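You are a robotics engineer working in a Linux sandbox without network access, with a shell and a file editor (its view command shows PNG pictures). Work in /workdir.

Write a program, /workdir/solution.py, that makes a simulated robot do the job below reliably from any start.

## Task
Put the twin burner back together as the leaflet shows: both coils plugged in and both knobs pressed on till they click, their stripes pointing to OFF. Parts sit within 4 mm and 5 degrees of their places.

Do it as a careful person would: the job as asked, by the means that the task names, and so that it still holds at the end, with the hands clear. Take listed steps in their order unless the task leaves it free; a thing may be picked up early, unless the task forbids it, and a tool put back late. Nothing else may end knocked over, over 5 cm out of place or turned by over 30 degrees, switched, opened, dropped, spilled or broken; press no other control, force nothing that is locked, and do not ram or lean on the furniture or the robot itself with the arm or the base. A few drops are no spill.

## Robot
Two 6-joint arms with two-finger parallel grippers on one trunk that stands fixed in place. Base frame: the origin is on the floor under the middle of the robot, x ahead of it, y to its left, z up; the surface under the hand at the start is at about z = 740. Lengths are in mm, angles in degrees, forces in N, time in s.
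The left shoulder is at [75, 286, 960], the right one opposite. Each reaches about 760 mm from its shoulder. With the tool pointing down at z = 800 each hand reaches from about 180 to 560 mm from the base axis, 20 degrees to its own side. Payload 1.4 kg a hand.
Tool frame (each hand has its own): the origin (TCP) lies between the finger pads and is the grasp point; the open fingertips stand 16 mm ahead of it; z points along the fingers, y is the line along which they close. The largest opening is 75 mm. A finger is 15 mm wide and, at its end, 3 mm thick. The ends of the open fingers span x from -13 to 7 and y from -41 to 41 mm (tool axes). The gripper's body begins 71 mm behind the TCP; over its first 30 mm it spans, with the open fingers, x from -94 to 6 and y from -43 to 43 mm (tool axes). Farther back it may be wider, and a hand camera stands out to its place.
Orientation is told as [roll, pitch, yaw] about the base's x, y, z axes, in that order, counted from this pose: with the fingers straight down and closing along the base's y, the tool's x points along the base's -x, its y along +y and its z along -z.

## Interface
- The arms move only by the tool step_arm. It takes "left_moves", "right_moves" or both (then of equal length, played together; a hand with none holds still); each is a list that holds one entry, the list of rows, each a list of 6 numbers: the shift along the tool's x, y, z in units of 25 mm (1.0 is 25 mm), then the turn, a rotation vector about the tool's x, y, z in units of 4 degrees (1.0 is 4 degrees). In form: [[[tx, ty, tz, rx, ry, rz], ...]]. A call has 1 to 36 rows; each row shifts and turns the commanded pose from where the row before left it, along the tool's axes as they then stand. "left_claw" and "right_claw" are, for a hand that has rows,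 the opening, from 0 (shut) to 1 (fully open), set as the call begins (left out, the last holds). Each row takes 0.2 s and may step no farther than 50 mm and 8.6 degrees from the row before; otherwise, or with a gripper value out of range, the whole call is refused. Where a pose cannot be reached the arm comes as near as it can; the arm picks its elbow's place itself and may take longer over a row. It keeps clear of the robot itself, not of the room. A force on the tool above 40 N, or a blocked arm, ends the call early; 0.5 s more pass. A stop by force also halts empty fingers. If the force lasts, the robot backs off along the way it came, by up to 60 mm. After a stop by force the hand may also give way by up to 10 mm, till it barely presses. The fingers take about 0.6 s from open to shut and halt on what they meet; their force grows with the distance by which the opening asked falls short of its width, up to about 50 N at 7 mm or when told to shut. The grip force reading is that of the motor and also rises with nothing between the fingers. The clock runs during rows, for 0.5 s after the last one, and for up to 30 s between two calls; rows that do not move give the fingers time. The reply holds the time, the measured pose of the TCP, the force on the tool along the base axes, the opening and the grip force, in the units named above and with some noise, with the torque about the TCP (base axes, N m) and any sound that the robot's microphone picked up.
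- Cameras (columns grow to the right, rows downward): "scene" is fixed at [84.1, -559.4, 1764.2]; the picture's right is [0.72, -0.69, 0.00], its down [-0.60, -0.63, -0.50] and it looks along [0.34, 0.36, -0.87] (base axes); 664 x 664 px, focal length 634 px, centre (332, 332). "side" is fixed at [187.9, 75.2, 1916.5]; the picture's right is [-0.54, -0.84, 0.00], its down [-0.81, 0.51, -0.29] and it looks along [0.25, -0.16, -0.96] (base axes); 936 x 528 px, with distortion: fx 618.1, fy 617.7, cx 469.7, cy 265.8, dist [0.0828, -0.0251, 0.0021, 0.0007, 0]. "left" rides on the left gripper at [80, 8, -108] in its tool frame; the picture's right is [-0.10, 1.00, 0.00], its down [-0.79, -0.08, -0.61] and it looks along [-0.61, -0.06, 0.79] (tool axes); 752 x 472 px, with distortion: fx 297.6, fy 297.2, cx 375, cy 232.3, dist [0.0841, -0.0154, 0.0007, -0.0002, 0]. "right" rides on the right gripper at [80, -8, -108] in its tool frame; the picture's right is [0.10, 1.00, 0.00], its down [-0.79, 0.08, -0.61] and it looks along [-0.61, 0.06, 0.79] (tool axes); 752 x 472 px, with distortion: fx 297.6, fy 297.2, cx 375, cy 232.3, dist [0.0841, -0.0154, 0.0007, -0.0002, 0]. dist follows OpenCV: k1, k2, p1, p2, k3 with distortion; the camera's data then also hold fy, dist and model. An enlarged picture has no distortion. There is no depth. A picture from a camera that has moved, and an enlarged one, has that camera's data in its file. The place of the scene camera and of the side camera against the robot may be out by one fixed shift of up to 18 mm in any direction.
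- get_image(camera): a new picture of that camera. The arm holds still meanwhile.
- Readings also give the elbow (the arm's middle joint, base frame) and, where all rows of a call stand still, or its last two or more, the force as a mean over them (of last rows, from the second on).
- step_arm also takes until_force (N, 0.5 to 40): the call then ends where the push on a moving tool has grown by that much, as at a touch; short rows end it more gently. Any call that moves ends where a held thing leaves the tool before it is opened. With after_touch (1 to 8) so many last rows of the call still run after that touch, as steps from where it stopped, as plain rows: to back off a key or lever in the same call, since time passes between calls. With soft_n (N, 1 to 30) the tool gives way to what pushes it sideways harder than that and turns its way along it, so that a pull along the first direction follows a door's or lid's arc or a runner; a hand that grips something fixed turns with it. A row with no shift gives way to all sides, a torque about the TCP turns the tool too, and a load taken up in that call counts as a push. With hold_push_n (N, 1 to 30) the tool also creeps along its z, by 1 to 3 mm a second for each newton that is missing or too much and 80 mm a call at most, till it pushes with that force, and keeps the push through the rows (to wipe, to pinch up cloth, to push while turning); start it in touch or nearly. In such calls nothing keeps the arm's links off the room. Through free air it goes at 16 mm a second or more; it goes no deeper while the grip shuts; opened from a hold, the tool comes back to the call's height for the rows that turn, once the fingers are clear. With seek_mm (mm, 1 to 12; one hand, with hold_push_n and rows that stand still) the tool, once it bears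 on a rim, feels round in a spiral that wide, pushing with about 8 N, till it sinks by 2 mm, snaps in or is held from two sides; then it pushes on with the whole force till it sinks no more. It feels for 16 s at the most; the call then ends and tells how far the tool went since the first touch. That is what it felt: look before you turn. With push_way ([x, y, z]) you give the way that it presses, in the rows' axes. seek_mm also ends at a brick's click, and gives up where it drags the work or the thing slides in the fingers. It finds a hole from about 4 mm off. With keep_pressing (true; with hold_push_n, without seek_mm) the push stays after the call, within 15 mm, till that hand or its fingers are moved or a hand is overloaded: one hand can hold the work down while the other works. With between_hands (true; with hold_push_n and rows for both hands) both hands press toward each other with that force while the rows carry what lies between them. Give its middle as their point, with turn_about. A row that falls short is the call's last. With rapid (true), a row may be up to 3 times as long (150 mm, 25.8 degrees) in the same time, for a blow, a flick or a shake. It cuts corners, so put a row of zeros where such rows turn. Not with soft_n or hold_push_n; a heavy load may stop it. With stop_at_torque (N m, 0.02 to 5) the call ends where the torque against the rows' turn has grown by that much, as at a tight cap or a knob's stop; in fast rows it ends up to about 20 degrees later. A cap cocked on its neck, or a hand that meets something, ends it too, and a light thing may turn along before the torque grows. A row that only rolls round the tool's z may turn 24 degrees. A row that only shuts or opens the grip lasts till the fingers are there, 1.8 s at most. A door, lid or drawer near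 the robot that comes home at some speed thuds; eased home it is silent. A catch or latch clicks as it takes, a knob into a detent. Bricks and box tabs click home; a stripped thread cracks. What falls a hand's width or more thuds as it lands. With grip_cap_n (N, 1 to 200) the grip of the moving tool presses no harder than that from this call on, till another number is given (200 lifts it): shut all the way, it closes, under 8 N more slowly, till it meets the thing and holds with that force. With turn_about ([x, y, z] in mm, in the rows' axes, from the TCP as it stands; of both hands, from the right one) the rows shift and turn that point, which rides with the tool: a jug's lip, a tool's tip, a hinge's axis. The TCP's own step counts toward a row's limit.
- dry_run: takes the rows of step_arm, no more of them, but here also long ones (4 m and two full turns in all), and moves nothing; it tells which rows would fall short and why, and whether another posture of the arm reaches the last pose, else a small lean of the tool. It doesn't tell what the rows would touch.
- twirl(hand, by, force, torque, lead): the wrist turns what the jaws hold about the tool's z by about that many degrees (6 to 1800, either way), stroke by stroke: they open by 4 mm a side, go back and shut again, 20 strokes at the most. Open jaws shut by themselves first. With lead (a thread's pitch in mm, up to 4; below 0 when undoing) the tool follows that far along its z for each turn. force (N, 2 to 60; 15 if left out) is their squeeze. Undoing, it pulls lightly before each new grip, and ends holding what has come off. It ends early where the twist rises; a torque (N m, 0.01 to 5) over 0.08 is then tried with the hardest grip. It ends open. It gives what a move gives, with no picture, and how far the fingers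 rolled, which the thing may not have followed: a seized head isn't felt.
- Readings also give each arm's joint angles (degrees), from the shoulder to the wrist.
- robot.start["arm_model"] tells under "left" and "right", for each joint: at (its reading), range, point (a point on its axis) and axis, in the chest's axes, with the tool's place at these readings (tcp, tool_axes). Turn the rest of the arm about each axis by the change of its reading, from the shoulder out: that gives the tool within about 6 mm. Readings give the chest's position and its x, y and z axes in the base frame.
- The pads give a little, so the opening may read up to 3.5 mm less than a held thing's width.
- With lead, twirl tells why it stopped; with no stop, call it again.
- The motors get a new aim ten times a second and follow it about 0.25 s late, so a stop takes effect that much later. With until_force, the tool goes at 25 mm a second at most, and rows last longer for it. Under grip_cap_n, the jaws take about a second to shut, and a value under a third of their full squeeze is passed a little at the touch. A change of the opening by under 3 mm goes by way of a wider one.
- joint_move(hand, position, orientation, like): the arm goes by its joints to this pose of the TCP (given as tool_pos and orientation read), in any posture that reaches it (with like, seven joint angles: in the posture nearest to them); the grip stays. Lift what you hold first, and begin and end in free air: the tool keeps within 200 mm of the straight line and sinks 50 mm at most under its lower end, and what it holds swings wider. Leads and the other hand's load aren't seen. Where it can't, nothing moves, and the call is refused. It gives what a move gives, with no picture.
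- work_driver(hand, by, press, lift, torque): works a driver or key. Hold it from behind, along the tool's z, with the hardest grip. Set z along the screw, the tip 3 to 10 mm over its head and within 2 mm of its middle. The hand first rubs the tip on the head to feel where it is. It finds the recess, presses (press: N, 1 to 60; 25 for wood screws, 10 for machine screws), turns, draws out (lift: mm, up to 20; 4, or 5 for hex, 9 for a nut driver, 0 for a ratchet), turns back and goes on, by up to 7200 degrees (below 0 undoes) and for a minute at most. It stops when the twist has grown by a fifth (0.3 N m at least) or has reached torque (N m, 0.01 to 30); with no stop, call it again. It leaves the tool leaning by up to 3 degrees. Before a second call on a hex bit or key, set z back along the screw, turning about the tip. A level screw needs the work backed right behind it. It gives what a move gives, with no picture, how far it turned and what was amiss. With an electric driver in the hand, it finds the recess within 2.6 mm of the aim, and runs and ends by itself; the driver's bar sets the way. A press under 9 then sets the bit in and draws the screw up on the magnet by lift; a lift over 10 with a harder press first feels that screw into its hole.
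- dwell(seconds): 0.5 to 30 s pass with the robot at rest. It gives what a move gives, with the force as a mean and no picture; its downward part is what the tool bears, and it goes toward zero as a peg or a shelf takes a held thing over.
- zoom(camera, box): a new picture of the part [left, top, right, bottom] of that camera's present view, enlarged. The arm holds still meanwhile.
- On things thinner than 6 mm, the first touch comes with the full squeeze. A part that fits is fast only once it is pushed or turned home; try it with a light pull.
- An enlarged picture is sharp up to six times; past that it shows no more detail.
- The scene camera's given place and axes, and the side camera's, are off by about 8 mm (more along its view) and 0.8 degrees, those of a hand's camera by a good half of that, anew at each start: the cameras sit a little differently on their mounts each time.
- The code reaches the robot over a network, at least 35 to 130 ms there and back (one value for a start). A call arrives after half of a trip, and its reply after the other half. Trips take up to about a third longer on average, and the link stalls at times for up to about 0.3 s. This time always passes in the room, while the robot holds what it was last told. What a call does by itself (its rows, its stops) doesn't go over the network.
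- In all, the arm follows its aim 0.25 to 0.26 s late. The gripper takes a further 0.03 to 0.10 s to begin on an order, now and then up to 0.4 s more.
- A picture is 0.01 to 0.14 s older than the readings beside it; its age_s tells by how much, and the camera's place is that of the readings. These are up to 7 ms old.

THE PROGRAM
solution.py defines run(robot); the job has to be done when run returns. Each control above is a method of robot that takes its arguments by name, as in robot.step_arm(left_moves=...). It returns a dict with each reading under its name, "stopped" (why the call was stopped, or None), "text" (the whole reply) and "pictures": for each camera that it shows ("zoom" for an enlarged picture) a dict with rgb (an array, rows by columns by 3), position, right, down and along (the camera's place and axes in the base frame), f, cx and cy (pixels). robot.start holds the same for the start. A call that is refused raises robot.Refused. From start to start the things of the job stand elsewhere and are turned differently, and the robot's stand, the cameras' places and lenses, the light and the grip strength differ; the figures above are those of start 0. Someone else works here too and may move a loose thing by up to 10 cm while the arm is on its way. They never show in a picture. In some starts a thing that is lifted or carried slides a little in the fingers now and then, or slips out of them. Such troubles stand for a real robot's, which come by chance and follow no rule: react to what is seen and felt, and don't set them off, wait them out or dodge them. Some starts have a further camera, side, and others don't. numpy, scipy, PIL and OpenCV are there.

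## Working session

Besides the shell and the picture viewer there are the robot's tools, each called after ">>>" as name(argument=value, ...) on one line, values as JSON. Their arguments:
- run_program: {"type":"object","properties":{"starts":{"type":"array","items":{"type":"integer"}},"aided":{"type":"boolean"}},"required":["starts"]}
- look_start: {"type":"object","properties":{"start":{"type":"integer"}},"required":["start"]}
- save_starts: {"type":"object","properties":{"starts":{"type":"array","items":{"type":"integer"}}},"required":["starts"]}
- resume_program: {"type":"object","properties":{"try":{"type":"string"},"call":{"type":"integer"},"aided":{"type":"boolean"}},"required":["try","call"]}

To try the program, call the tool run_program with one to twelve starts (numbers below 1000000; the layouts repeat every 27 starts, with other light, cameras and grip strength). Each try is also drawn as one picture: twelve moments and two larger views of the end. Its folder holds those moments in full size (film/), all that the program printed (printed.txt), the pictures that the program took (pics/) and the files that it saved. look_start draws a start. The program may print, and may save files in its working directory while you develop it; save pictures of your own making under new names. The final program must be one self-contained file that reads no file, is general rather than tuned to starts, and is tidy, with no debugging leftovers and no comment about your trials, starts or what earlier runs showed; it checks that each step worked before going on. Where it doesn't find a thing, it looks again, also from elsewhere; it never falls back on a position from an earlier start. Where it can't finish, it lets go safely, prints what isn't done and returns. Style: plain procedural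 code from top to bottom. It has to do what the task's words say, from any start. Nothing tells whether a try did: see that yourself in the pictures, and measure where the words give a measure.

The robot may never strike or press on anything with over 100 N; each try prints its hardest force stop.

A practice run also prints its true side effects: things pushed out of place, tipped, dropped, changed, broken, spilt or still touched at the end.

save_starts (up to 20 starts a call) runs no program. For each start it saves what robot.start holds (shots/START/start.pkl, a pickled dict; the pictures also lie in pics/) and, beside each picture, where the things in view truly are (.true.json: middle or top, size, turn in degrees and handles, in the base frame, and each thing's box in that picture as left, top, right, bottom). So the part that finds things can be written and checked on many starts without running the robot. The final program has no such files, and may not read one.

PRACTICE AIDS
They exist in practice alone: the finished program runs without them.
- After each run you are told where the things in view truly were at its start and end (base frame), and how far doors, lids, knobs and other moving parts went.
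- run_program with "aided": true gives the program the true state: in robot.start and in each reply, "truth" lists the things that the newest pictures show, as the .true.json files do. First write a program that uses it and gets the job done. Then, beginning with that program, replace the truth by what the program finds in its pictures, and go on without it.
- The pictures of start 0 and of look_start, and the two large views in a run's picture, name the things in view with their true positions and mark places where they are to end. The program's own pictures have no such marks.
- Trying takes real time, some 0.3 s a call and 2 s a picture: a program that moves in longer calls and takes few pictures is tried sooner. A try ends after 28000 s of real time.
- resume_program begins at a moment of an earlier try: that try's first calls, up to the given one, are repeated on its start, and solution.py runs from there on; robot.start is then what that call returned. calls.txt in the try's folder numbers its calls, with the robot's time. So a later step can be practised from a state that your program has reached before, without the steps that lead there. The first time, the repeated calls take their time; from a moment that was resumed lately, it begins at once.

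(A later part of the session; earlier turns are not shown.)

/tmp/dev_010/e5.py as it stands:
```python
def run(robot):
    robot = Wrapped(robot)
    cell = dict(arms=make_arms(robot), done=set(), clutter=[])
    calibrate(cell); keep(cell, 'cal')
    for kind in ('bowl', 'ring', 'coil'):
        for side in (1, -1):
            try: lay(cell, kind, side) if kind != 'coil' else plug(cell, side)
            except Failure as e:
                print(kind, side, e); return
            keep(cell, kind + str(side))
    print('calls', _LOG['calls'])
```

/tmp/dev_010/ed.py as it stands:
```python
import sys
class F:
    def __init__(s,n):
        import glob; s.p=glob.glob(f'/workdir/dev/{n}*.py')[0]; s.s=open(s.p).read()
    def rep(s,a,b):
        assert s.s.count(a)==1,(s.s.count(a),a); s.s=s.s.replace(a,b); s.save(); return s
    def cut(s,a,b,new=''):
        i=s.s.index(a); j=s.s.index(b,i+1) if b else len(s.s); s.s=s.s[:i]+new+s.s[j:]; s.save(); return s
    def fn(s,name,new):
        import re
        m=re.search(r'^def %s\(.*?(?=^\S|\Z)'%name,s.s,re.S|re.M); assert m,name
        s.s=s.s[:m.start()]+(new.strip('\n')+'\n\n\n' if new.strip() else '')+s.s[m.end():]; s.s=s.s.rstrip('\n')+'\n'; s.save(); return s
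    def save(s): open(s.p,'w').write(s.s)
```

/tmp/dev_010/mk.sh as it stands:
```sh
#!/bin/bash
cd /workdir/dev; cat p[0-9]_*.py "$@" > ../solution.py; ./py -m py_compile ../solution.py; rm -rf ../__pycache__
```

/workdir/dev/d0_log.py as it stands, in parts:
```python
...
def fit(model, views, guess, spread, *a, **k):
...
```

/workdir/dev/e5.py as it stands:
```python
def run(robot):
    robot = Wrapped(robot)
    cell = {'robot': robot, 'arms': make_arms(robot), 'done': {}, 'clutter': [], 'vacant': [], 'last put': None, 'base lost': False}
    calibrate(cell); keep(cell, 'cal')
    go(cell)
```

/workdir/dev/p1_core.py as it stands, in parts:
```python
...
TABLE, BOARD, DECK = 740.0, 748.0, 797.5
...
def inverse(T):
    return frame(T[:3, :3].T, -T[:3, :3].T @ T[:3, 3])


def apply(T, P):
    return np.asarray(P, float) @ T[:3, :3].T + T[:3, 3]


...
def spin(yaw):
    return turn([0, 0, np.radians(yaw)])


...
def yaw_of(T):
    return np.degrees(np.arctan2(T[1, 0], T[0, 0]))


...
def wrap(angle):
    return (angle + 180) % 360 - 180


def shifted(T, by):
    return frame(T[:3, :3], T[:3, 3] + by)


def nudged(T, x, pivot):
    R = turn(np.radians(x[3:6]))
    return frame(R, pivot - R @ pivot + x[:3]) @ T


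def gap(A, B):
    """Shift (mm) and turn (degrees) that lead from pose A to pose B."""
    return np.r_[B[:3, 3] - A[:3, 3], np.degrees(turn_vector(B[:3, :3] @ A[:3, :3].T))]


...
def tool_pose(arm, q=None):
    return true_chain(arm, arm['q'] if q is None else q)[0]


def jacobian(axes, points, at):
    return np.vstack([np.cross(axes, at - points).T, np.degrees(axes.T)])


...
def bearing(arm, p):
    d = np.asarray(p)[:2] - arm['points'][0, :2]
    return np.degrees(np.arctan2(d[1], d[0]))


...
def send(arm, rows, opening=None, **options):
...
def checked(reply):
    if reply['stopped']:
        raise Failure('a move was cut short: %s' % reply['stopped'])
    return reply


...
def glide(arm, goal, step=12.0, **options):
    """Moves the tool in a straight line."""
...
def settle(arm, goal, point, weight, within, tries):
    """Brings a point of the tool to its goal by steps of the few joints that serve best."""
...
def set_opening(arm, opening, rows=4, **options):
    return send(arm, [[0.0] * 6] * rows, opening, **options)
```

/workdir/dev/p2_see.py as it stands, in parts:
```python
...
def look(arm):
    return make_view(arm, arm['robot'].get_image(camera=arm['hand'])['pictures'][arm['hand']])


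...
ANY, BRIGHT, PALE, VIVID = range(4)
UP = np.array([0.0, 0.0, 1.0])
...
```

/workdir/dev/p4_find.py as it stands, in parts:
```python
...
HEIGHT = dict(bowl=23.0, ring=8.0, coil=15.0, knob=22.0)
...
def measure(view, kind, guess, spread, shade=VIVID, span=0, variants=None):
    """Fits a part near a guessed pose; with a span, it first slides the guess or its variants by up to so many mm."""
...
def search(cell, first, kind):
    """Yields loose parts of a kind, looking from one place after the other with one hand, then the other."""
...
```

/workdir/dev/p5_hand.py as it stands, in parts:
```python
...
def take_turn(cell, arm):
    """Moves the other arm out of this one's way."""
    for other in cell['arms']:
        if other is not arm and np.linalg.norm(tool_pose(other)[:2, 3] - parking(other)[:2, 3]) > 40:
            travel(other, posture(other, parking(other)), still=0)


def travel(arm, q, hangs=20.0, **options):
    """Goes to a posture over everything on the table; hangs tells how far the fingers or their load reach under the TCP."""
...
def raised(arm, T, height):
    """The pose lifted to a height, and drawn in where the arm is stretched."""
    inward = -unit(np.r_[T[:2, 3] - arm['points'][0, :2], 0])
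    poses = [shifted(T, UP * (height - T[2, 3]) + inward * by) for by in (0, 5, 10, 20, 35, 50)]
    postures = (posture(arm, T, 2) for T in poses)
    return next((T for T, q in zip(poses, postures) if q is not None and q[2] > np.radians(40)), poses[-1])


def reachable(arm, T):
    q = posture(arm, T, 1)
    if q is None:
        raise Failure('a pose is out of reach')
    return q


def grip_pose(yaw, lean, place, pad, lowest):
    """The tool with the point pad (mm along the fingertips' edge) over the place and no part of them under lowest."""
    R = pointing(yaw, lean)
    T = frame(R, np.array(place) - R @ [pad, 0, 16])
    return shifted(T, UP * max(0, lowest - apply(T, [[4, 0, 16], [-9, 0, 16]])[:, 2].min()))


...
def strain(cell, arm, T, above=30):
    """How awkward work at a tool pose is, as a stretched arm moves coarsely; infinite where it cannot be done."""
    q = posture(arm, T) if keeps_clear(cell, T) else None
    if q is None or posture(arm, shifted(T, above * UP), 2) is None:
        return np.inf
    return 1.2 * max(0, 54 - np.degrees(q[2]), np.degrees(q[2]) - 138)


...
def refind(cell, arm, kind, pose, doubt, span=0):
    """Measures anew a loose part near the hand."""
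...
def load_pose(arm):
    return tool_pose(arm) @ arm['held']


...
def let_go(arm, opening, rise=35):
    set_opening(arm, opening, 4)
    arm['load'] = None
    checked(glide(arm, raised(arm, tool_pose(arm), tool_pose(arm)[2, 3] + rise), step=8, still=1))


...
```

```bash
cd /workdir; cp -r dev /tmp/dev_014; cat > /tmp/c1.py <<'E'
from ed import F
F('p1').fn('solve','''
def solve(arm, goal, q, kinematics=true_chain):
    """Joint readings near q that put the tool at the goal, or as near as it gets, and how far they miss it."""
    weight, low, high = np.array([1, 1, 1, 3, 3, 3.0]), np.minimum(arm['range'][:, 0], q), np.maximum(arm['range'][:, 1], q)
    for _ in range(25):
        T, axes, points = kinematics(arm, q)
        error = gap(T, goal) * weight
        if np.abs(error).max() < 0.01:
            break
        J = jacobian(axes, points, T[:3, 3]) * weight[:, None]
        step = np.linalg.solve(J.T @ J + 9 * np.eye(6), J.T @ error)
        J = J * ~((q <= low) & (step < 0) | (q >= high) & (step > 0))
        step = np.linalg.solve(J.T @ J + 9 * np.eye(6), J.T @ error)
        q = np.clip(q + step * min(1, 0.5 / (np.abs(step).max() + 1e-9)), low, high)
    return q, np.abs(error).max()
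''').rep("""            each['aim'], each['aim_known'] = each['q'], True
""","""            each['aim'], each['aim_known'] = each['q'], 'force' not in reply['stopped']
""")
F('p4').rep("def measure(view, kind, guess, spread, shade=VIVID, span=0, variants=None):","def measure(view, kind, guess, spread, shade=VIVID, span=0, variants=None, pivot=None):").rep(
"    return max((fit(model, [view], T, spread, reaches, UP * HEIGHT[kind] / 2) for T in starts)","    pivot = UP * HEIGHT[kind] / 2 if pivot is None else pivot\n    return max((fit(model, [view], T, spread, reaches, pivot) for T in starts)")
E
cd dev; ./py /tmp/c1.py; cat > x1.py <<'E'
def trial(cell, arm, pose, name, lean, hover, gentle, angle):
    ahead = wrap(bearing(arm, pose[:3, 3]) - yaw_of(pose))
    best = None
    for a in range(0, 360, 5):
        for hand in (90, -90):
            g = grip_pose(a + hand, lean, spin(a) @ [76.5, 0, 1], -2.5, 1)
            c = strain(cell, arm, pose @ g) + 0.1 * abs(wrap(a + hand - ahead - angle))
            if c < np.inf and (best is None or c < best[0]): best = (c, g)
    if best is None: return pose
    grip = best[1]
    travel(arm, reachable(arm, raised(arm, pose @ grip, (pose @ grip)[2, 3] + 45)), opening=36) if tool_pose(arm)[2, 3] > 830 else glide(arm, shifted(pose @ grip, 30 * UP), opening=36)
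    pose = refind(cell, arm, 'ring', pose, 1, 14)
    checked(glide(arm, shifted(pose @ grip, 14 * UP), step=8))
    pose = refind(cell, arm, 'ring', pose, 0.3)
    settle(arm, shifted(pose @ grip, 9 * UP), (0, 0, 14), (0.7, 0.7, 0.3, 0.3, 0.3, 0.3), 1.8, 2)
    if hover is not None:
        checked(glide(arm, shifted(pose @ grip, hover * UP), step=4))
        settle(arm, shifted(pose @ grip, hover * UP), (0, 0, 14), (0.3, 0.3, 1, 0.3, 0.3, 0.3), 0.8, 3)
    else:
        for deeper in (2.5, 4):
            checked(glide(arm, shifted(pose @ grip, -deeper * UP), step=4, free=False))
            if gap(pose @ grip, tool_pose(arm))[2] < 0.5: break
    pose = refind(cell, arm, 'ring', pose, 0.2)
    tips = apply(inverse(pose) @ tool_pose(arm), [[4, 0, 16], [-9, 0, 16]])
    held = inverse(tool_pose(arm)) @ pose; T0 = tool_pose(arm)
    if gentle: set_opening(arm, 0, 8, grip_cap_n=7)
    set_opening(arm, 0, 5, grip_cap_n=200); w = [arm['width']]
    arm.update(load='ring', held=held, origin=pose)
    glide(arm, shifted(T0, 30 * UP), step=8); out = []
    for cap in (200, 30, 18, 10, 5):
        r = send(arm, [[0, 0, -.5, 0, 0, 0], [0, 0, .5, 0, 0, 0], [0] * 6, [0] * 6, [0] * 6], 0, grip_cap_n=cap); w.append(arm['width'])
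        if r['stopped'] or arm['width'] < 4: out.append('X'); break
        view = look(arm); P = load_pose(arm); piv = apply(inverse(arm['held']), [-2.5, 0, 13])
        sw = [view['tool'] @ nudged(arm['held'], [0, 0, 0, a, b, 0], np.array([-2.5, 0, 13])) for a in range(-18, 19, 3) for b in (-6, 0, 6)]
        f = measure(view, 'ring', P, (2, 2, 2, 4, 4, .01), VIVID, 4, sw, piv); d = gap(held, inverse(view['tool']) @ f['pose'])
        out.append('%.0f/%.0f(%.1f)' % (d[3], d[4], f['share']))
        if np.abs(d[3:5]).max() > 6: break
    print(name, arm['hand'][0], 'tips', tips[:, 2].round(1), 'r %.0f' % np.hypot(*tips[0, :2]), 'w', w, ' '.join(out))
    glide(arm, shifted(T0, 1 * UP), step=6, free=False)
    set_opening(arm, 36, 4, grip_cap_n=200); arm['load'] = None
    glide(arm, shifted(T0, 30 * UP), step=8)
    return pose
def go(cell):
    for arm in cell['arms']:
        take_turn(cell, arm)
        pose = next(p for p in search(cell, arm, 'ring') if p[1, 3] * arm['side'] > 0)
        take_turn(cell, arm)
        for angle in (0, 22):
            for v in (('ground', 0, None, 0), ('hover', 0, 1.0, 0), ('lean16', 16, None, 0), ('lean35', 35, None, 0), ('gentle', 0, None, 1)):
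                try: pose = trial(cell, arm, pose, *v, angle)
                except Failure as e:
                    print(v[0], 'fail', str(e)[:60]); arm['load'] = None
                    try: let_go(arm, 36)
                    except Failure: pass
                    pose = next(p for p in search(cell, arm, 'ring') if p[1, 3] * arm['side'] > 0); take_turn(cell, arm)
    # where the camera meets the table
    arm = cell['arms'][0]; take_turn(cell, arm)
    place = np.array([560.0, 0.5 * cell['base'][1, 3] + 560, TABLE]); place = None
E
sed -i '/# where the camera meets/,$d' x1.py; ./mk.sh d0_log.py x1.py e5.py
```

```text
(no output)
```

>>> run_program(starts=[0,3,5,6])

```text
start 0: the program ran to its end; ended at 717 s after 480 calls; force stops 0; side effects: none; picture: runs/015_start0/film.png
truly, at the start (base frame, mm): twin burner base middle [357.0, -40.0, 775.0], turned -90.0 degrees; drip bowl middle [255.0, 327.0, 759.0], turned 157.0 degrees; trim ring middle [550.0, 320.0, 752.0], turned -114.0 degrees; drip bowl middle [266.0, -470.0, 759.0], turned -107.0 degrees; trim ring middle [577.0, -479.0, 750.0], turned 78.0 degrees; heating coil middle [596.0, 87.0, 755.0], turned -90.0 degrees; heat knob middle [556.0, -43.0, 759.0], turned -2.0 degrees; heating coil middle [596.0, -167.0, 755.0], turned -90.0 degrees; heat knob middle [645.0, -40.0, 759.0], turned -55.0 degrees; green cutting board middle [420.0, -405.0, 744.0], turned -89.0 degrees; red cutting board middle [420.0, 313.0, 744.0], turned -90.0 degrees; grater crank middle [506.0, -645.0, 752.0], turned 162.0 degrees; yellow cutting board middle [600.0, -40.0, 744.0], turned -90.0 degrees
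truly, at the end (base frame, mm): twin burner base middle [357.0, -40.0, 775.0], turned -90.0 degrees; drip bowl middle [257.0, 326.0, 759.0], turned 156.0 degrees; trim ring middle [535.0, 326.0, 752.0], turned -127.0 degrees; drip bowl middle [266.0, -470.0, 759.0], turned -106.0 degrees; trim ring middle [584.0, -480.0, 750.0], turned 73.0 degrees; heating coil middle [596.0, 87.0, 755.0], turned -90.0 degrees; heat knob middle [556.0, -43.0, 759.0], turned -2.0 degrees; heating coil middle [596.0, -167.0, 755.0], turned -90.0 degrees; heat knob middle [645.0, -40.0, 759.0], turned -55.0 degrees; green cutting board middle [420.0, -405.0, 744.0], turned -89.0 degrees; grater crank middle [506.0, -645.0, 752.0], turned 162.0 degrees; grater housing middle [620.0, -660.0, 816.0], turned -90.0 degrees; red cutting board middle [421.0, 308.0, 744.0], turned -91.0 degrees; yellow cutting board middle [600.0, -40.0, 744.0], turned -90.0 degrees
ground l tips [-0. -0.] r 77 w [16.3, 16.3, 16.4, 16.5, 16.6, 17.2] 0/0(0.8) 0/1(0.8) 0/1(0.8) -0/0(0.8) -2/0(0.8)
hover l tips [2.5 2.4] r 78 w [16.0, 16.0, 16.1, 16.3, 16.4, 16.2] 0/0(0.8) 0/0(0.8) 0/0(0.8) -1/1(0.8) -4/3(0.9)
lean16 l tips [0.7 4.4] r 76 w [16.1, 0.2] X
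lean35 l tips [1.1 8.6] r 78 w [16.1, 16.1, 16.3, 16.3, 16.4, 16.9] -0/0(0.8) -0/0(0.8) -1/-0(0.8) -0/0(0.8) 3/-0(0.7)
gentle l tips [-0.1 -0.2] r 77 w [16.9, 16.9, 16.8, 17.1, 17.5, 17.6] 0/1(0.8) -0/0(0.8) 0/1(0.8) -0/0(0.8) 0/0(0.8)
ground l tips [0.2 0.1] r 78 w [16.3, 16.2, 16.3, 16.4, 16.9, 16.8] -0/0(0.8) -0/0(0.8) 0/0(0.8) 0/0(0.8) -1/1(0.8)
hover l tips [2.3 2.4] r 77 w [16.1, 16.1, 16.3, 16.6, 16.7, 17.1] 1/0(0.8) 1/0(0.8) 1/0(0.8) 1/1(0.8) -1/1(0.8)
lean16 l tips [0.9 4.4] r 77 w [16.6, 16.6, 16.9, 16.8, 17.1, 17.0] 0/0(0.8) 0/0(0.8) 0/0(0.8) 0/1(0.7) -0/3(0.6)
lean35 l tips [1.4 8.8] r 77 w [16.5, 16.5, 16.4, 16.8, 17.3, 17.6] 2/0(0.6) 2/0(0.6) 2/0(0.6) 0/0(0.6) -0/1(0.5)
gentle l tips [2.6 2.6] r 75 w [16.8, 16.8, 16.9, 16.8, 16.8, 17.4] 0/0(0.8) -0/0(0.8) -0/1(0.8) -0/1(0.8) -0/1(0.8)
ground r tips [-0.3 -0.4] r 75 w [16.6, 16.6, 16.4, 17.1, 17.4, 17.3] 1/-0(0.6) -0/1(0.6) 1/0(0.7) 1/0(0.7) -0/0(0.7)
hover r tips [-0.9 -0.9] r 77 w [15.7, 15.7, 15.6, 16.2, 15.9, 16.0] 0/0(0.7) 0/0(0.7) 0/0(0.7) 0/0(0.7) -0/-0(0.6)
lean16 r tips [-1.   2.5] r 78 w [15.7, 15.7, 16.0, 16.0, 16.3, 16.8] -1/1(0.6) -1/1(0.6) 1/-1(0.6) -1/1(0.6) 0/-0(0.6)
lean35 r tips [0.2 7.7] r 77 w [16.1, 16.2, 16.1, 16.1, 16.5, 16.6] 0/-0(0.4) 0/-0(0.8) 0/-0(0.7) 0/-0(0.7) -4/0(0.5)
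gentle r tips [-0.9 -1. ] r 77 w [15.8, 15.8, 15.9, 16.1, 16.2, 16.3] 2/0(0.6) 2/0(0.6) 2/0(0.6) 2/0(0.6) -0/0(0.6)
ground r tips [0.1 0.1] r 78 w [15.4, 15.4, 15.8, 15.9, 16.2, 16.4] 1/-0(0.6) -1/1(0.5) 0/0(0.7) 1/-0(0.6) -0/0(0.7)
hover r tips [3.1 2.9] r 75 w [15.0, 15.0, 15.8, 16.0, 15.6, 16.2] 1/0(0.7) 1/0(0.7) -0/1(0.6) 1/0(0.7) -3/1(0.6)
lean16 r tips [1.4 5.2] r 79 w [15.1, 15.1, 15.8, 15.7, 15.7, 16.4] 2/0(0.7) 2/0(0.7) 1/1(0.8) 2/0(0.7) -3/-0(0.5)
lean35 r tips [-0.8  6.6] r 76 w [16.2, 16.2, 15.8, 15.9, 16.2, 16.5] -0/-0(0.6) 0/-0(0.7) 0/-0(0.7) -0/-1(0.6) -3/-1(0.6)
gentle r tips [0.9 0.9] r 73 w [16.4, 16.4, 16.5, 16.9, 17.1, 17.2] -0/1(0.5) -0/1(0.6) -0/1(0.6) -0/1(0.6) -0/1(0.5)

start 3: the program ran to its end; ended at 720 s after 480 calls; force stops 0; side effects: none; picture: runs/015_start3/film.png
truly, at the start (base frame, mm): twin burner base middle [357.0, 60.0, 775.0], turned -90.0 degrees; drip bowl middle [281.0, 498.0, 759.0], turned 118.0 degrees; trim ring middle [595.0, 414.0, 752.0], turned 73.0 degrees; drip bowl middle [256.0, -358.0, 759.0], turned -87.0 degrees; trim ring middle [520.0, -270.0, 752.0], turned 6.0 degrees; heating coil middle [596.0, 187.0, 755.0], turned -90.0 degrees; heat knob middle [545.0, 74.0, 759.0], turned 0.0 degrees; heating coil middle [596.0, -67.0, 755.0], turned -90.0 degrees; heat knob middle [598.0, 45.0, 759.0], turned 132.0 degrees; green cutting board middle [408.0, -281.0, 744.0], turned -92.0 degrees; grater crank middle [506.0, -545.0, 752.0], turned 162.0 degrees; grater housing middle [620.0, -560.0, 816.0], turned -90.0 degrees
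truly, at the end (base frame, mm): twin burner base middle [357.0, 60.0, 775.0], turned -90.0 degrees; drip bowl middle [281.0, 498.0, 759.0], turned 118.0 degrees; trim ring middle [577.0, 405.0, 752.0], turned 59.0 degrees; drip bowl middle [256.0, -359.0, 759.0], turned -88.0 degrees; trim ring middle [518.0, -286.0, 752.0], turned -2.0 degrees; heating coil middle [596.0, 187.0, 755.0], turned -90.0 degrees; heat knob middle [545.0, 74.0, 759.0], turned 0.0 degrees; heating coil middle [596.0, -67.0, 755.0], turned -90.0 degrees; heat knob middle [598.0, 45.0, 759.0], turned 132.0 degrees; green cutting board middle [409.0, -283.0, 744.0], turned -93.0 degrees; red cutting board middle [435.0, 422.0, 744.0], turned -96.0 degrees; yellow cutting board middle [600.0, 60.0, 744.0], turned -90.0 degrees; grater crank middle [506.0, -545.0, 752.0], turned 162.0 degrees; grater housing middle [620.0, -560.0, 816.0], turned -90.0 degrees
ground l tips [-0.6 -0.5] r 76 w [15.6, 15.6, 15.9, 16.1, 16.2, 16.3] -0/0(0.8) -0/0(0.9) -0/0(0.9) -0/0(0.9) 0/-0(0.9)
hover l tips [0.  0.1] r 80 w [16.3, 16.3, 16.5, 16.7, 16.8, 17.0] 0/-0(0.7) 0/-0(0.7) 0/-0(0.7) 0/-0(0.7) -2/1(0.9)
lean16 l tips [0.4 4.1] r 75 w [16.2, 16.2, 16.5, 16.9, 17.0, 16.9] 0/0(0.8) 0/0(0.8) 0/0(0.8) 0/0(0.8) -0/1(0.7)
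lean35 l tips [0.8 8.2] r 78 w [15.4, 15.4, 15.4, 15.9, 15.9, 16.1] 0/2(0.5) 0/0(0.5) 0/0(0.5) -0/1(0.5) 0/2(0.5)
gentle l tips [1.1 1.1] r 76 w [16.7, 0.3] X
ground l tips [-1.5 -1.6] r 78 w [15.9, 15.9, 16.1, 16.0, 16.1, 16.8] -0/0(0.8) -0/0(0.8) 0/-0(0.7) -1/1(0.8) -4/2(0.8)
hover l tips [4.4 4.5] r 73 w [15.7, 0.0] X
lean16 l tips [-0.2  3.5] r 76 w [16.0, 16.0, 16.6, 16.4, 16.6, 16.7] -0/1(0.5) -0/1(0.5) -0/1(0.5) -0/1(0.5) -5/0(0.5)
lean35 l tips [0.9 8.4] r 77 w [16.3, 16.3, 17.0, 16.8, 16.8, 17.2] -2/0(0.6) -3/0(0.6) -3/0(0.6) -3/0(0.6) -2/-0(0.6)
gentle l tips [-1.2 -1.3] r 77 w [16.4, 16.4, 16.3, 16.5, 16.7, 17.0] 1/1(0.8) 1/1(0.8) 0/1(0.8) 0/1(0.8) -3/3(0.8)
ground r tips [-0.7 -0.5] r 78 w [16.2, 16.2, 16.6, 16.8, 16.9, 16.7] -0/-0(0.6) 0/-0(0.6) -0/-0(0.6) -0/-0(0.6) 3/1(0.6)
hover r tips [1.6 1.6] r 77 w [15.5, 15.5, 15.9, 15.9, 16.0, 16.1] -1/0(0.8) -1/0(0.8) -0/0(0.8) -0/1(0.8) 2/1(0.8)
lean16 r tips [-0.   3.7] r 78 w [16.4, 0.2] X
lean35 r tips [0.8 8.4] r 78 w [16.7, 16.7, 16.5, 16.8, 16.9, 17.2] 0/0(0.8) 0/0(0.8) 1/0(0.8) 0/1(0.8) -6/4(0.6)
gentle r tips [-0.4 -0.6] r 78 w [16.6, 16.6, 16.9, 17.3, 17.1, 17.2] -0/0(0.8) -0/0(0.8) -0/0(0.8) -0/0(0.8) -0/1(0.7)
ground r tips [-0.4 -0.5] r 79 w [15.5, 15.5, 16.1, 16.4, 16.5, 16.2] 1/0(0.8) 0/0(0.8) -0/2(0.5) 0/1(0.8) -0/1(0.7)
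hover r tips [0.6 0.5] r 76 w [15.4, 15.4, 15.4, 16.3, 16.0, 16.1] 0/0(0.8) 0/0(0.8) -0/0(0.8) 0/0(0.8) -1/0(0.8)
lean16 r tips [0.7 4.3] r 76 w [15.6, 15.6, 15.7, 16.0, 15.9, 16.5] 0/1(0.8) 0/1(0.9) 1/0(0.6) 0/1(0.8) -0/1(0.8)
lean35 r tips [0.5 8. ] r 75 w [15.8, 15.8, 16.1, 16.7, 16.5, 16.7] 0/0(0.8) 0/0(0.8) 0/0(0.8) 0/0(0.8) -2/0(0.7)
gentle r tips [-0.2 -0.3] r 77 w [16.3, 16.3, 16.5, 16.7, 16.8, 17.0] 0/0(0.8) 1/0(0.8) 0/0(0.8) 2/0(0.6) -0/1(0.8)

start 5: the program ran to its end; ended at 733 s after 488 calls; force stops 0; side effects: none; picture: runs/015_start5/film.png
truly, at the start (base frame, mm): twin burner base middle [357.0, 60.0, 775.0], turned -90.0 degrees; drip bowl middle [282.0, 432.0, 759.0], turned 51.0 degrees; trim ring middle [602.0, 383.0, 752.0], turned -180.0 degrees; drip bowl middle [293.0, -271.0, 759.0], turned -122.0 degrees; trim ring middle [556.0, -360.0, 751.0], turned 142.0 degrees; heating coil middle [596.0, 187.0, 755.0], turned -90.0 degrees; heat knob middle [560.0, 69.0, 759.0], turned 66.0 degrees; heating coil middle [596.0, -67.0, 755.0], turned -90.0 degrees; heat knob middle [667.0, 74.0, 759.0], turned 13.0 degrees; red cutting board middle [423.0, 387.0, 744.0], turned -90.0 degrees; green cutting board middle [428.0, -275.0, 744.0], turned -92.0 degrees; yellow cutting board middle [600.0, 60.0, 744.0], turned -90.0 degrees
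truly, at the end (base frame, mm): twin burner base middle [357.0, 60.0, 775.0], turned -90.0 degrees; drip bowl middle [281.0, 432.0, 759.0], turned 51.0 degrees; trim ring middle [599.0, 373.0, 752.0], turned 171.0 degrees; drip bowl middle [293.0, -271.0, 759.0], turned -122.0 degrees; trim ring middle [557.0, -365.0, 751.0], turned 144.0 degrees; heating coil middle [596.0, 187.0, 755.0], turned -90.0 degrees; heat knob middle [560.0, 69.0, 759.0], turned 66.0 degrees; heating coil middle [596.0, -67.0, 755.0], turned -90.0 degrees; heat knob middle [667.0, 74.0, 759.0], turned 13.0 degrees; green cutting board middle [428.0, -275.0, 744.0], turned -92.0 degrees; grater crank middle [506.0, -545.0, 752.0], turned 162.0 degrees; red cutting board middle [423.0, 388.0, 744.0], turned -90.0 degrees; grater housing middle [620.0, -560.0, 816.0], turned -90.0 degrees; yellow cutting board middle [600.0, 60.0, 744.0], turned -90.0 degrees; twin burner leaflet middle [847.0, -16.0, 873.0], turned -82.0 degrees
ground l tips [-0.1 -0.1] r 79 w [16.6, 16.6, 16.8, 16.9, 16.9, 17.0] -0/0(0.8) -0/0(0.8) -0/0(0.8) -0/0(0.8) 0/1(0.8)
hover l tips [3.7 3.7] r 76 w [15.3, 15.3, 15.3, 15.3, 15.5, 16.2] -0/1(0.8) -0/1(0.8) -0/1(0.8) -0/-0(0.7) -3/0(0.8)
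lean16 l tips [0.5 4.1] r 78 w [16.0, 16.0, 15.9, 16.2, 16.3, 16.6] -1/1(0.7) -1/1(0.7) -1/0(0.8) -1/0(0.9) 1/1(0.7)
lean35 l tips [1.9 9.4] r 77 w [15.4, 15.3, 15.5, 15.6, 16.0, 15.8] 2/0(0.5) 0/-0(0.5) 2/1(0.6) 0/1(0.5) -0/0(0.5)
gentle l tips [-0.5 -0.6] r 81 w [15.7, 15.7, 15.8, 16.1, 16.2, 16.1] -0/0(0.6) -0/-0(0.6) -0/0(0.6) -0/-1(0.6) -2/0(0.7)
ground l tips [-0.2 -0.3] r 80 w [16.0, 0.0] X
hover l tips [1.2 1.3] r 78 w [15.8, 15.8, 15.9, 16.2, 16.5, 16.1] 1/0(0.8) 1/0(0.8) 0/0(0.7) -0/1(0.8) -3/2(0.8)
lean16 l tips [2.6 6.3] r 76 w [16.0, 16.0, 16.3, 16.6, 16.7, 16.8] 0/-0(0.7) 0/-0(0.7) 0/0(0.8) -0/0(0.8) 0/0(0.6)
lean35 l tips [1.8 9.1] r 77 w [15.5, 15.5, 15.5, 15.8, 15.9, 16.4] -0/0(0.7) 0/0(0.6) -0/0(0.8) -0/0(0.8) -1/0(0.6)
gentle l tips [0.8 0.7] r 78 w [15.7, 15.7, 16.0, 16.1, 16.3, 16.4] 0/0(0.8) 0/0(0.8) 0/0(0.8) 0/1(0.8) -3/2(0.8)
ground r tips [1.1 1.3] r 76 w [16.2, 16.2, 16.3, 16.5, 16.6, 16.5] -0/-1(0.5) -0/-1(0.5) -0/-1(0.5) -0/-1(0.5) -1/-1(0.5)
hover r tips [2.5 2.4] r 77 w [16.1, 16.1, 16.2, 16.8, 17.0, 17.1] 0/-0(0.8) 0/-0(0.8) 0/-0(0.8) 0/-0(0.8) -0/1(0.7)
lean16 r tips [3.  6.8] r 76 w [15.6, 15.6, 15.9, 15.9, 16.0, 16.3] 0/-0(0.7) 0/-0(0.7) -2/0(0.5) 0/-0(0.6) -0/-0(0.7)
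lean35 r tips [1.5 9.1] r 78 w [15.5, 15.4, 15.6, 15.8, 15.9, 16.1] -0/-0(0.7) -0/-0(0.7) -0/-0(0.7) -0/-0(0.6) -0/-0(0.7)
gentle r tips [-2.8 -2.9] r 77 w [16.6, 16.6, 16.6, 17.1, 17.0, 17.4] -0/1(0.5) -0/1(0.5) -0/1(0.5) -1/1(0.5) -0/1(0.5)
ground r tips [-3.  -3.2] r 78 w [17.1, 17.1, 16.9, 17.2, 17.4, 17.2] 0/0(0.6) 0/0(0.6) -0/0(0.6) -1/1(0.5) 0/1(0.6)
hover r tips [3.5 3.5] r 75 w [16.1, 16.1, 16.2, 16.5, 16.4, 16.7] 1/0(0.8) 1/0(0.8) 1/0(0.8) 1/0(0.8) -2/1(0.8)
lean16 r tips [1.9 5.6] r 74 w [16.3, 16.3, 16.5, 16.5, 16.7, 17.1] 0/-1(0.4) -0/0(0.5) -0/-1(0.4) 0/-0(0.6) -0/0(0.7)
lean35 r tips [-0.9  6.5] r 76 w [15.6, 15.6, 15.8, 15.8, 16.5, 16.0] 0/-0(0.8) 0/-0(0.7) 0/-0(0.7) 2/-0(0.6) 0/-0(0.6)
gentle r tips [-2.7 -3. ] r 79 w [16.6, 16.6, 16.7, 17.0, 17.1, 17.5] -0/1(0.6) -0/1(0.5) -0/1(0.6) -1/1(0.6) -1/1(0.8)

start 6: the program ran to its end; ended at 711 s after 490 calls; force stops 0; side effects: none; picture: runs/015_start6/film.png
truly, at the start (base frame, mm): twin burner base middle [307.0, -40.0, 775.0], turned -90.0 degrees; drip bowl middle [244.0, 379.0, 759.0], turned -9.0 degrees; trim ring middle [521.0, 355.0, 752.0], turned 18.0 degrees; drip bowl middle [261.0, -406.0, 759.0], turned -95.0 degrees; trim ring middle [464.0, -462.0, 752.0], turned -110.0 degrees; heating coil middle [546.0, 87.0, 755.0], turned -90.0 degrees; heat knob middle [491.0, -52.0, 759.0], turned -4.0 degrees; heating coil middle [546.0, -167.0, 755.0], turned -90.0 degrees; heat knob middle [546.0, -47.0, 759.0], turned 106.0 degrees; red cutting board middle [384.0, 297.0, 744.0], turned -94.0 degrees; yellow cutting board middle [550.0, -40.0, 744.0], turned -90.0 degrees; green cutting board middle [365.0, -416.0, 744.0], turned -95.0 degrees
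truly, at the end (base frame, mm): twin burner base middle [307.0, -40.0, 775.0], turned -90.0 degrees; drip bowl middle [244.0, 379.0, 759.0], turned -9.0 degrees; trim ring middle [525.0, 363.0, 751.0], turned 20.0 degrees; drip bowl middle [261.0, -407.0, 759.0], turned -96.0 degrees; trim ring middle [463.0, -464.0, 752.0], turned -125.0 degrees; heating coil middle [546.0, 87.0, 755.0], turned -90.0 degrees; heat knob middle [491.0, -52.0, 759.0], turned -4.0 degrees; heating coil middle [546.0, -167.0, 755.0], turned -90.0 degrees; heat knob middle [546.0, -47.0, 759.0], turned 106.0 degrees; green cutting board middle [365.0, -417.0, 744.0], turned -96.0 degrees; red cutting board middle [384.0, 297.0, 744.0], turned -94.0 degrees; grater crank middle [456.0, -645.0, 752.0], turned 162.0 degrees; grater housing middle [570.0, -660.0, 816.0], turned -90.0 degrees; yellow cutting board middle [550.0, -40.0, 744.0], turned -90.0 degrees
ground l tips [0.3 0.4] r 76 w [16.5, 16.5, 16.6, 17.1, 17.0, 17.3] -0/0(0.8) -0/0(0.8) -0/0(0.8) -0/0(0.8) 0/0(0.8)
hover l tips [1.9 1.8] r 78 w [16.5, 16.5, 16.7, 16.8, 17.3, 17.4] -0/0(0.8) -0/0(0.8) -0/0(0.8) -0/0(0.8) 1/1(0.8)
lean16 l tips [1.1 4.7] r 77 w [15.4, 15.4, 15.9, 15.8, 16.0, 16.1] 0/0(0.8) 0/0(0.8) 0/0(0.8) 0/0(0.8) -0/1(0.6)
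lean35 l tips [0.9 8.4] r 76 w [15.3, 15.3, 15.9, 16.0, 16.1, 16.1] -1/-0(0.8) -0/-0(0.8) -0/-0(0.8) -1/-0(0.8) 0/-1(0.6)
gentle l tips [-0.5 -0.6] r 76 w [16.5, 16.5, 16.8, 17.1, 17.2, 17.7] -2/-2(0.8) -2/-2(0.8) -2/-1(0.8) -2/-1(0.8) -0/-2(0.8)
ground l tips [1.2 1.2] r 77 w [15.9, 15.9, 16.3, 16.8, 16.8, 17.0] 1/-0(0.8) 1/-0(0.8) 1/-0(0.8) 1/-0(0.8) -0/0(0.8)
hover l tips [2.1 2.1] r 76 w [16.0, 16.0, 16.1, 16.4, 16.5, 16.7] 1/0(0.8) 1/-0(0.8) 1/0(0.8) 1/-0(0.8) -0/0(0.7)
lean16 l tips [-2.7  0.9] r 77 w [16.6, 16.6, 16.8, 16.8, 16.9, 17.5] 2/0(0.6) 2/0(0.6) 2/0(0.6) 0/0(0.8) -0/0(0.8)
lean35 l tips [0.8 8.3] r 76 w [16.4, 16.4, 16.6, 17.2, 16.9, 17.1] -1/-0(0.6) -1/-0(0.6) -1/-0(0.6) -2/-1(0.6) -2/-0(0.6)
gentle l tips [-2.2 -2.2] r 77 w [15.9, 15.9, 16.2, 16.3, 16.6, 16.6] 0/1(0.8) 0/1(0.8) 0/1(0.8) 0/1(0.8) -0/1(0.8)
ground r tips [-0.5 -0.5] r 78 w [16.6, 16.6, 16.7, 16.9, 17.1, 17.2] 0/0(0.7) 0/0(0.7) 0/0(0.8) 0/0(0.8) 0/1(0.7)
hover r tips [3.1 3.1] r 77 w [16.5, 16.5, 16.5, 16.7, 17.2, 17.2] 1/0(0.8) 1/0(0.8) 0/1(0.7) 0/1(0.8) -0/1(0.6)
lean16 r tips [1.  4.6] r 78 w [16.3, 16.3, 16.5, 16.7, 16.8, 17.1] -0/1(0.6) -0/1(0.6) -0/1(0.6) -0/1(0.6) -0/1(0.7)
lean35 r tips [2.  9.5] r 76 w [16.1, 16.1, 16.0, 16.3, 16.7, 16.8] 2/0(0.4) -1/1(0.5) 1/-0(0.4) -1/1(0.4) -11/8(0.3)
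gentle r tips [0.1 0.2] r 77 w [15.6, 15.6, 16.0, 16.1, 16.2, 16.3] 1/0(0.8) 1/0(0.7) 1/0(0.8) 0/0(0.8) -2/1(0.7)
ground r tips [-0.3 -0.3] r 77 w [16.6, 16.6, 16.7, 17.0, 17.5, 17.5] 0/0(0.7) 0/0(0.8) 0/0(0.7) 0/0(0.8) -0/1(0.8)
hover r tips [1.7 1.5] r 77 w [16.2, 16.2, 16.2, 16.6, 16.7, 16.9] -0/0(0.6) -0/0(0.6) -0/1(0.6) 0/1(0.8) -8/6(0.5)
lean16 r tips [0.9 4.5] r 77 w [15.4, 15.4, 15.9, 16.0, 15.9, 16.4] 0/1(0.7) 0/1(0.7) 0/1(0.7) 0/1(0.7) 0/1(0.7)
lean35 r tips [1.9 9.5] r 77 w [15.7, 15.7, 16.0, 16.2, 16.3, 16.6] 2/0(0.5) -1/0(0.5) -1/0(0.5) -1/0(0.6) -3/-0(0.5)
gentle r tips [0.4 0.4] r 75 w [15.7, 15.7, 15.5, 16.0, 16.0, 16.1] 1/1(0.7) 1/1(0.7) 0/1(0.8) 0/1(0.8) 0/0(0.8)
```

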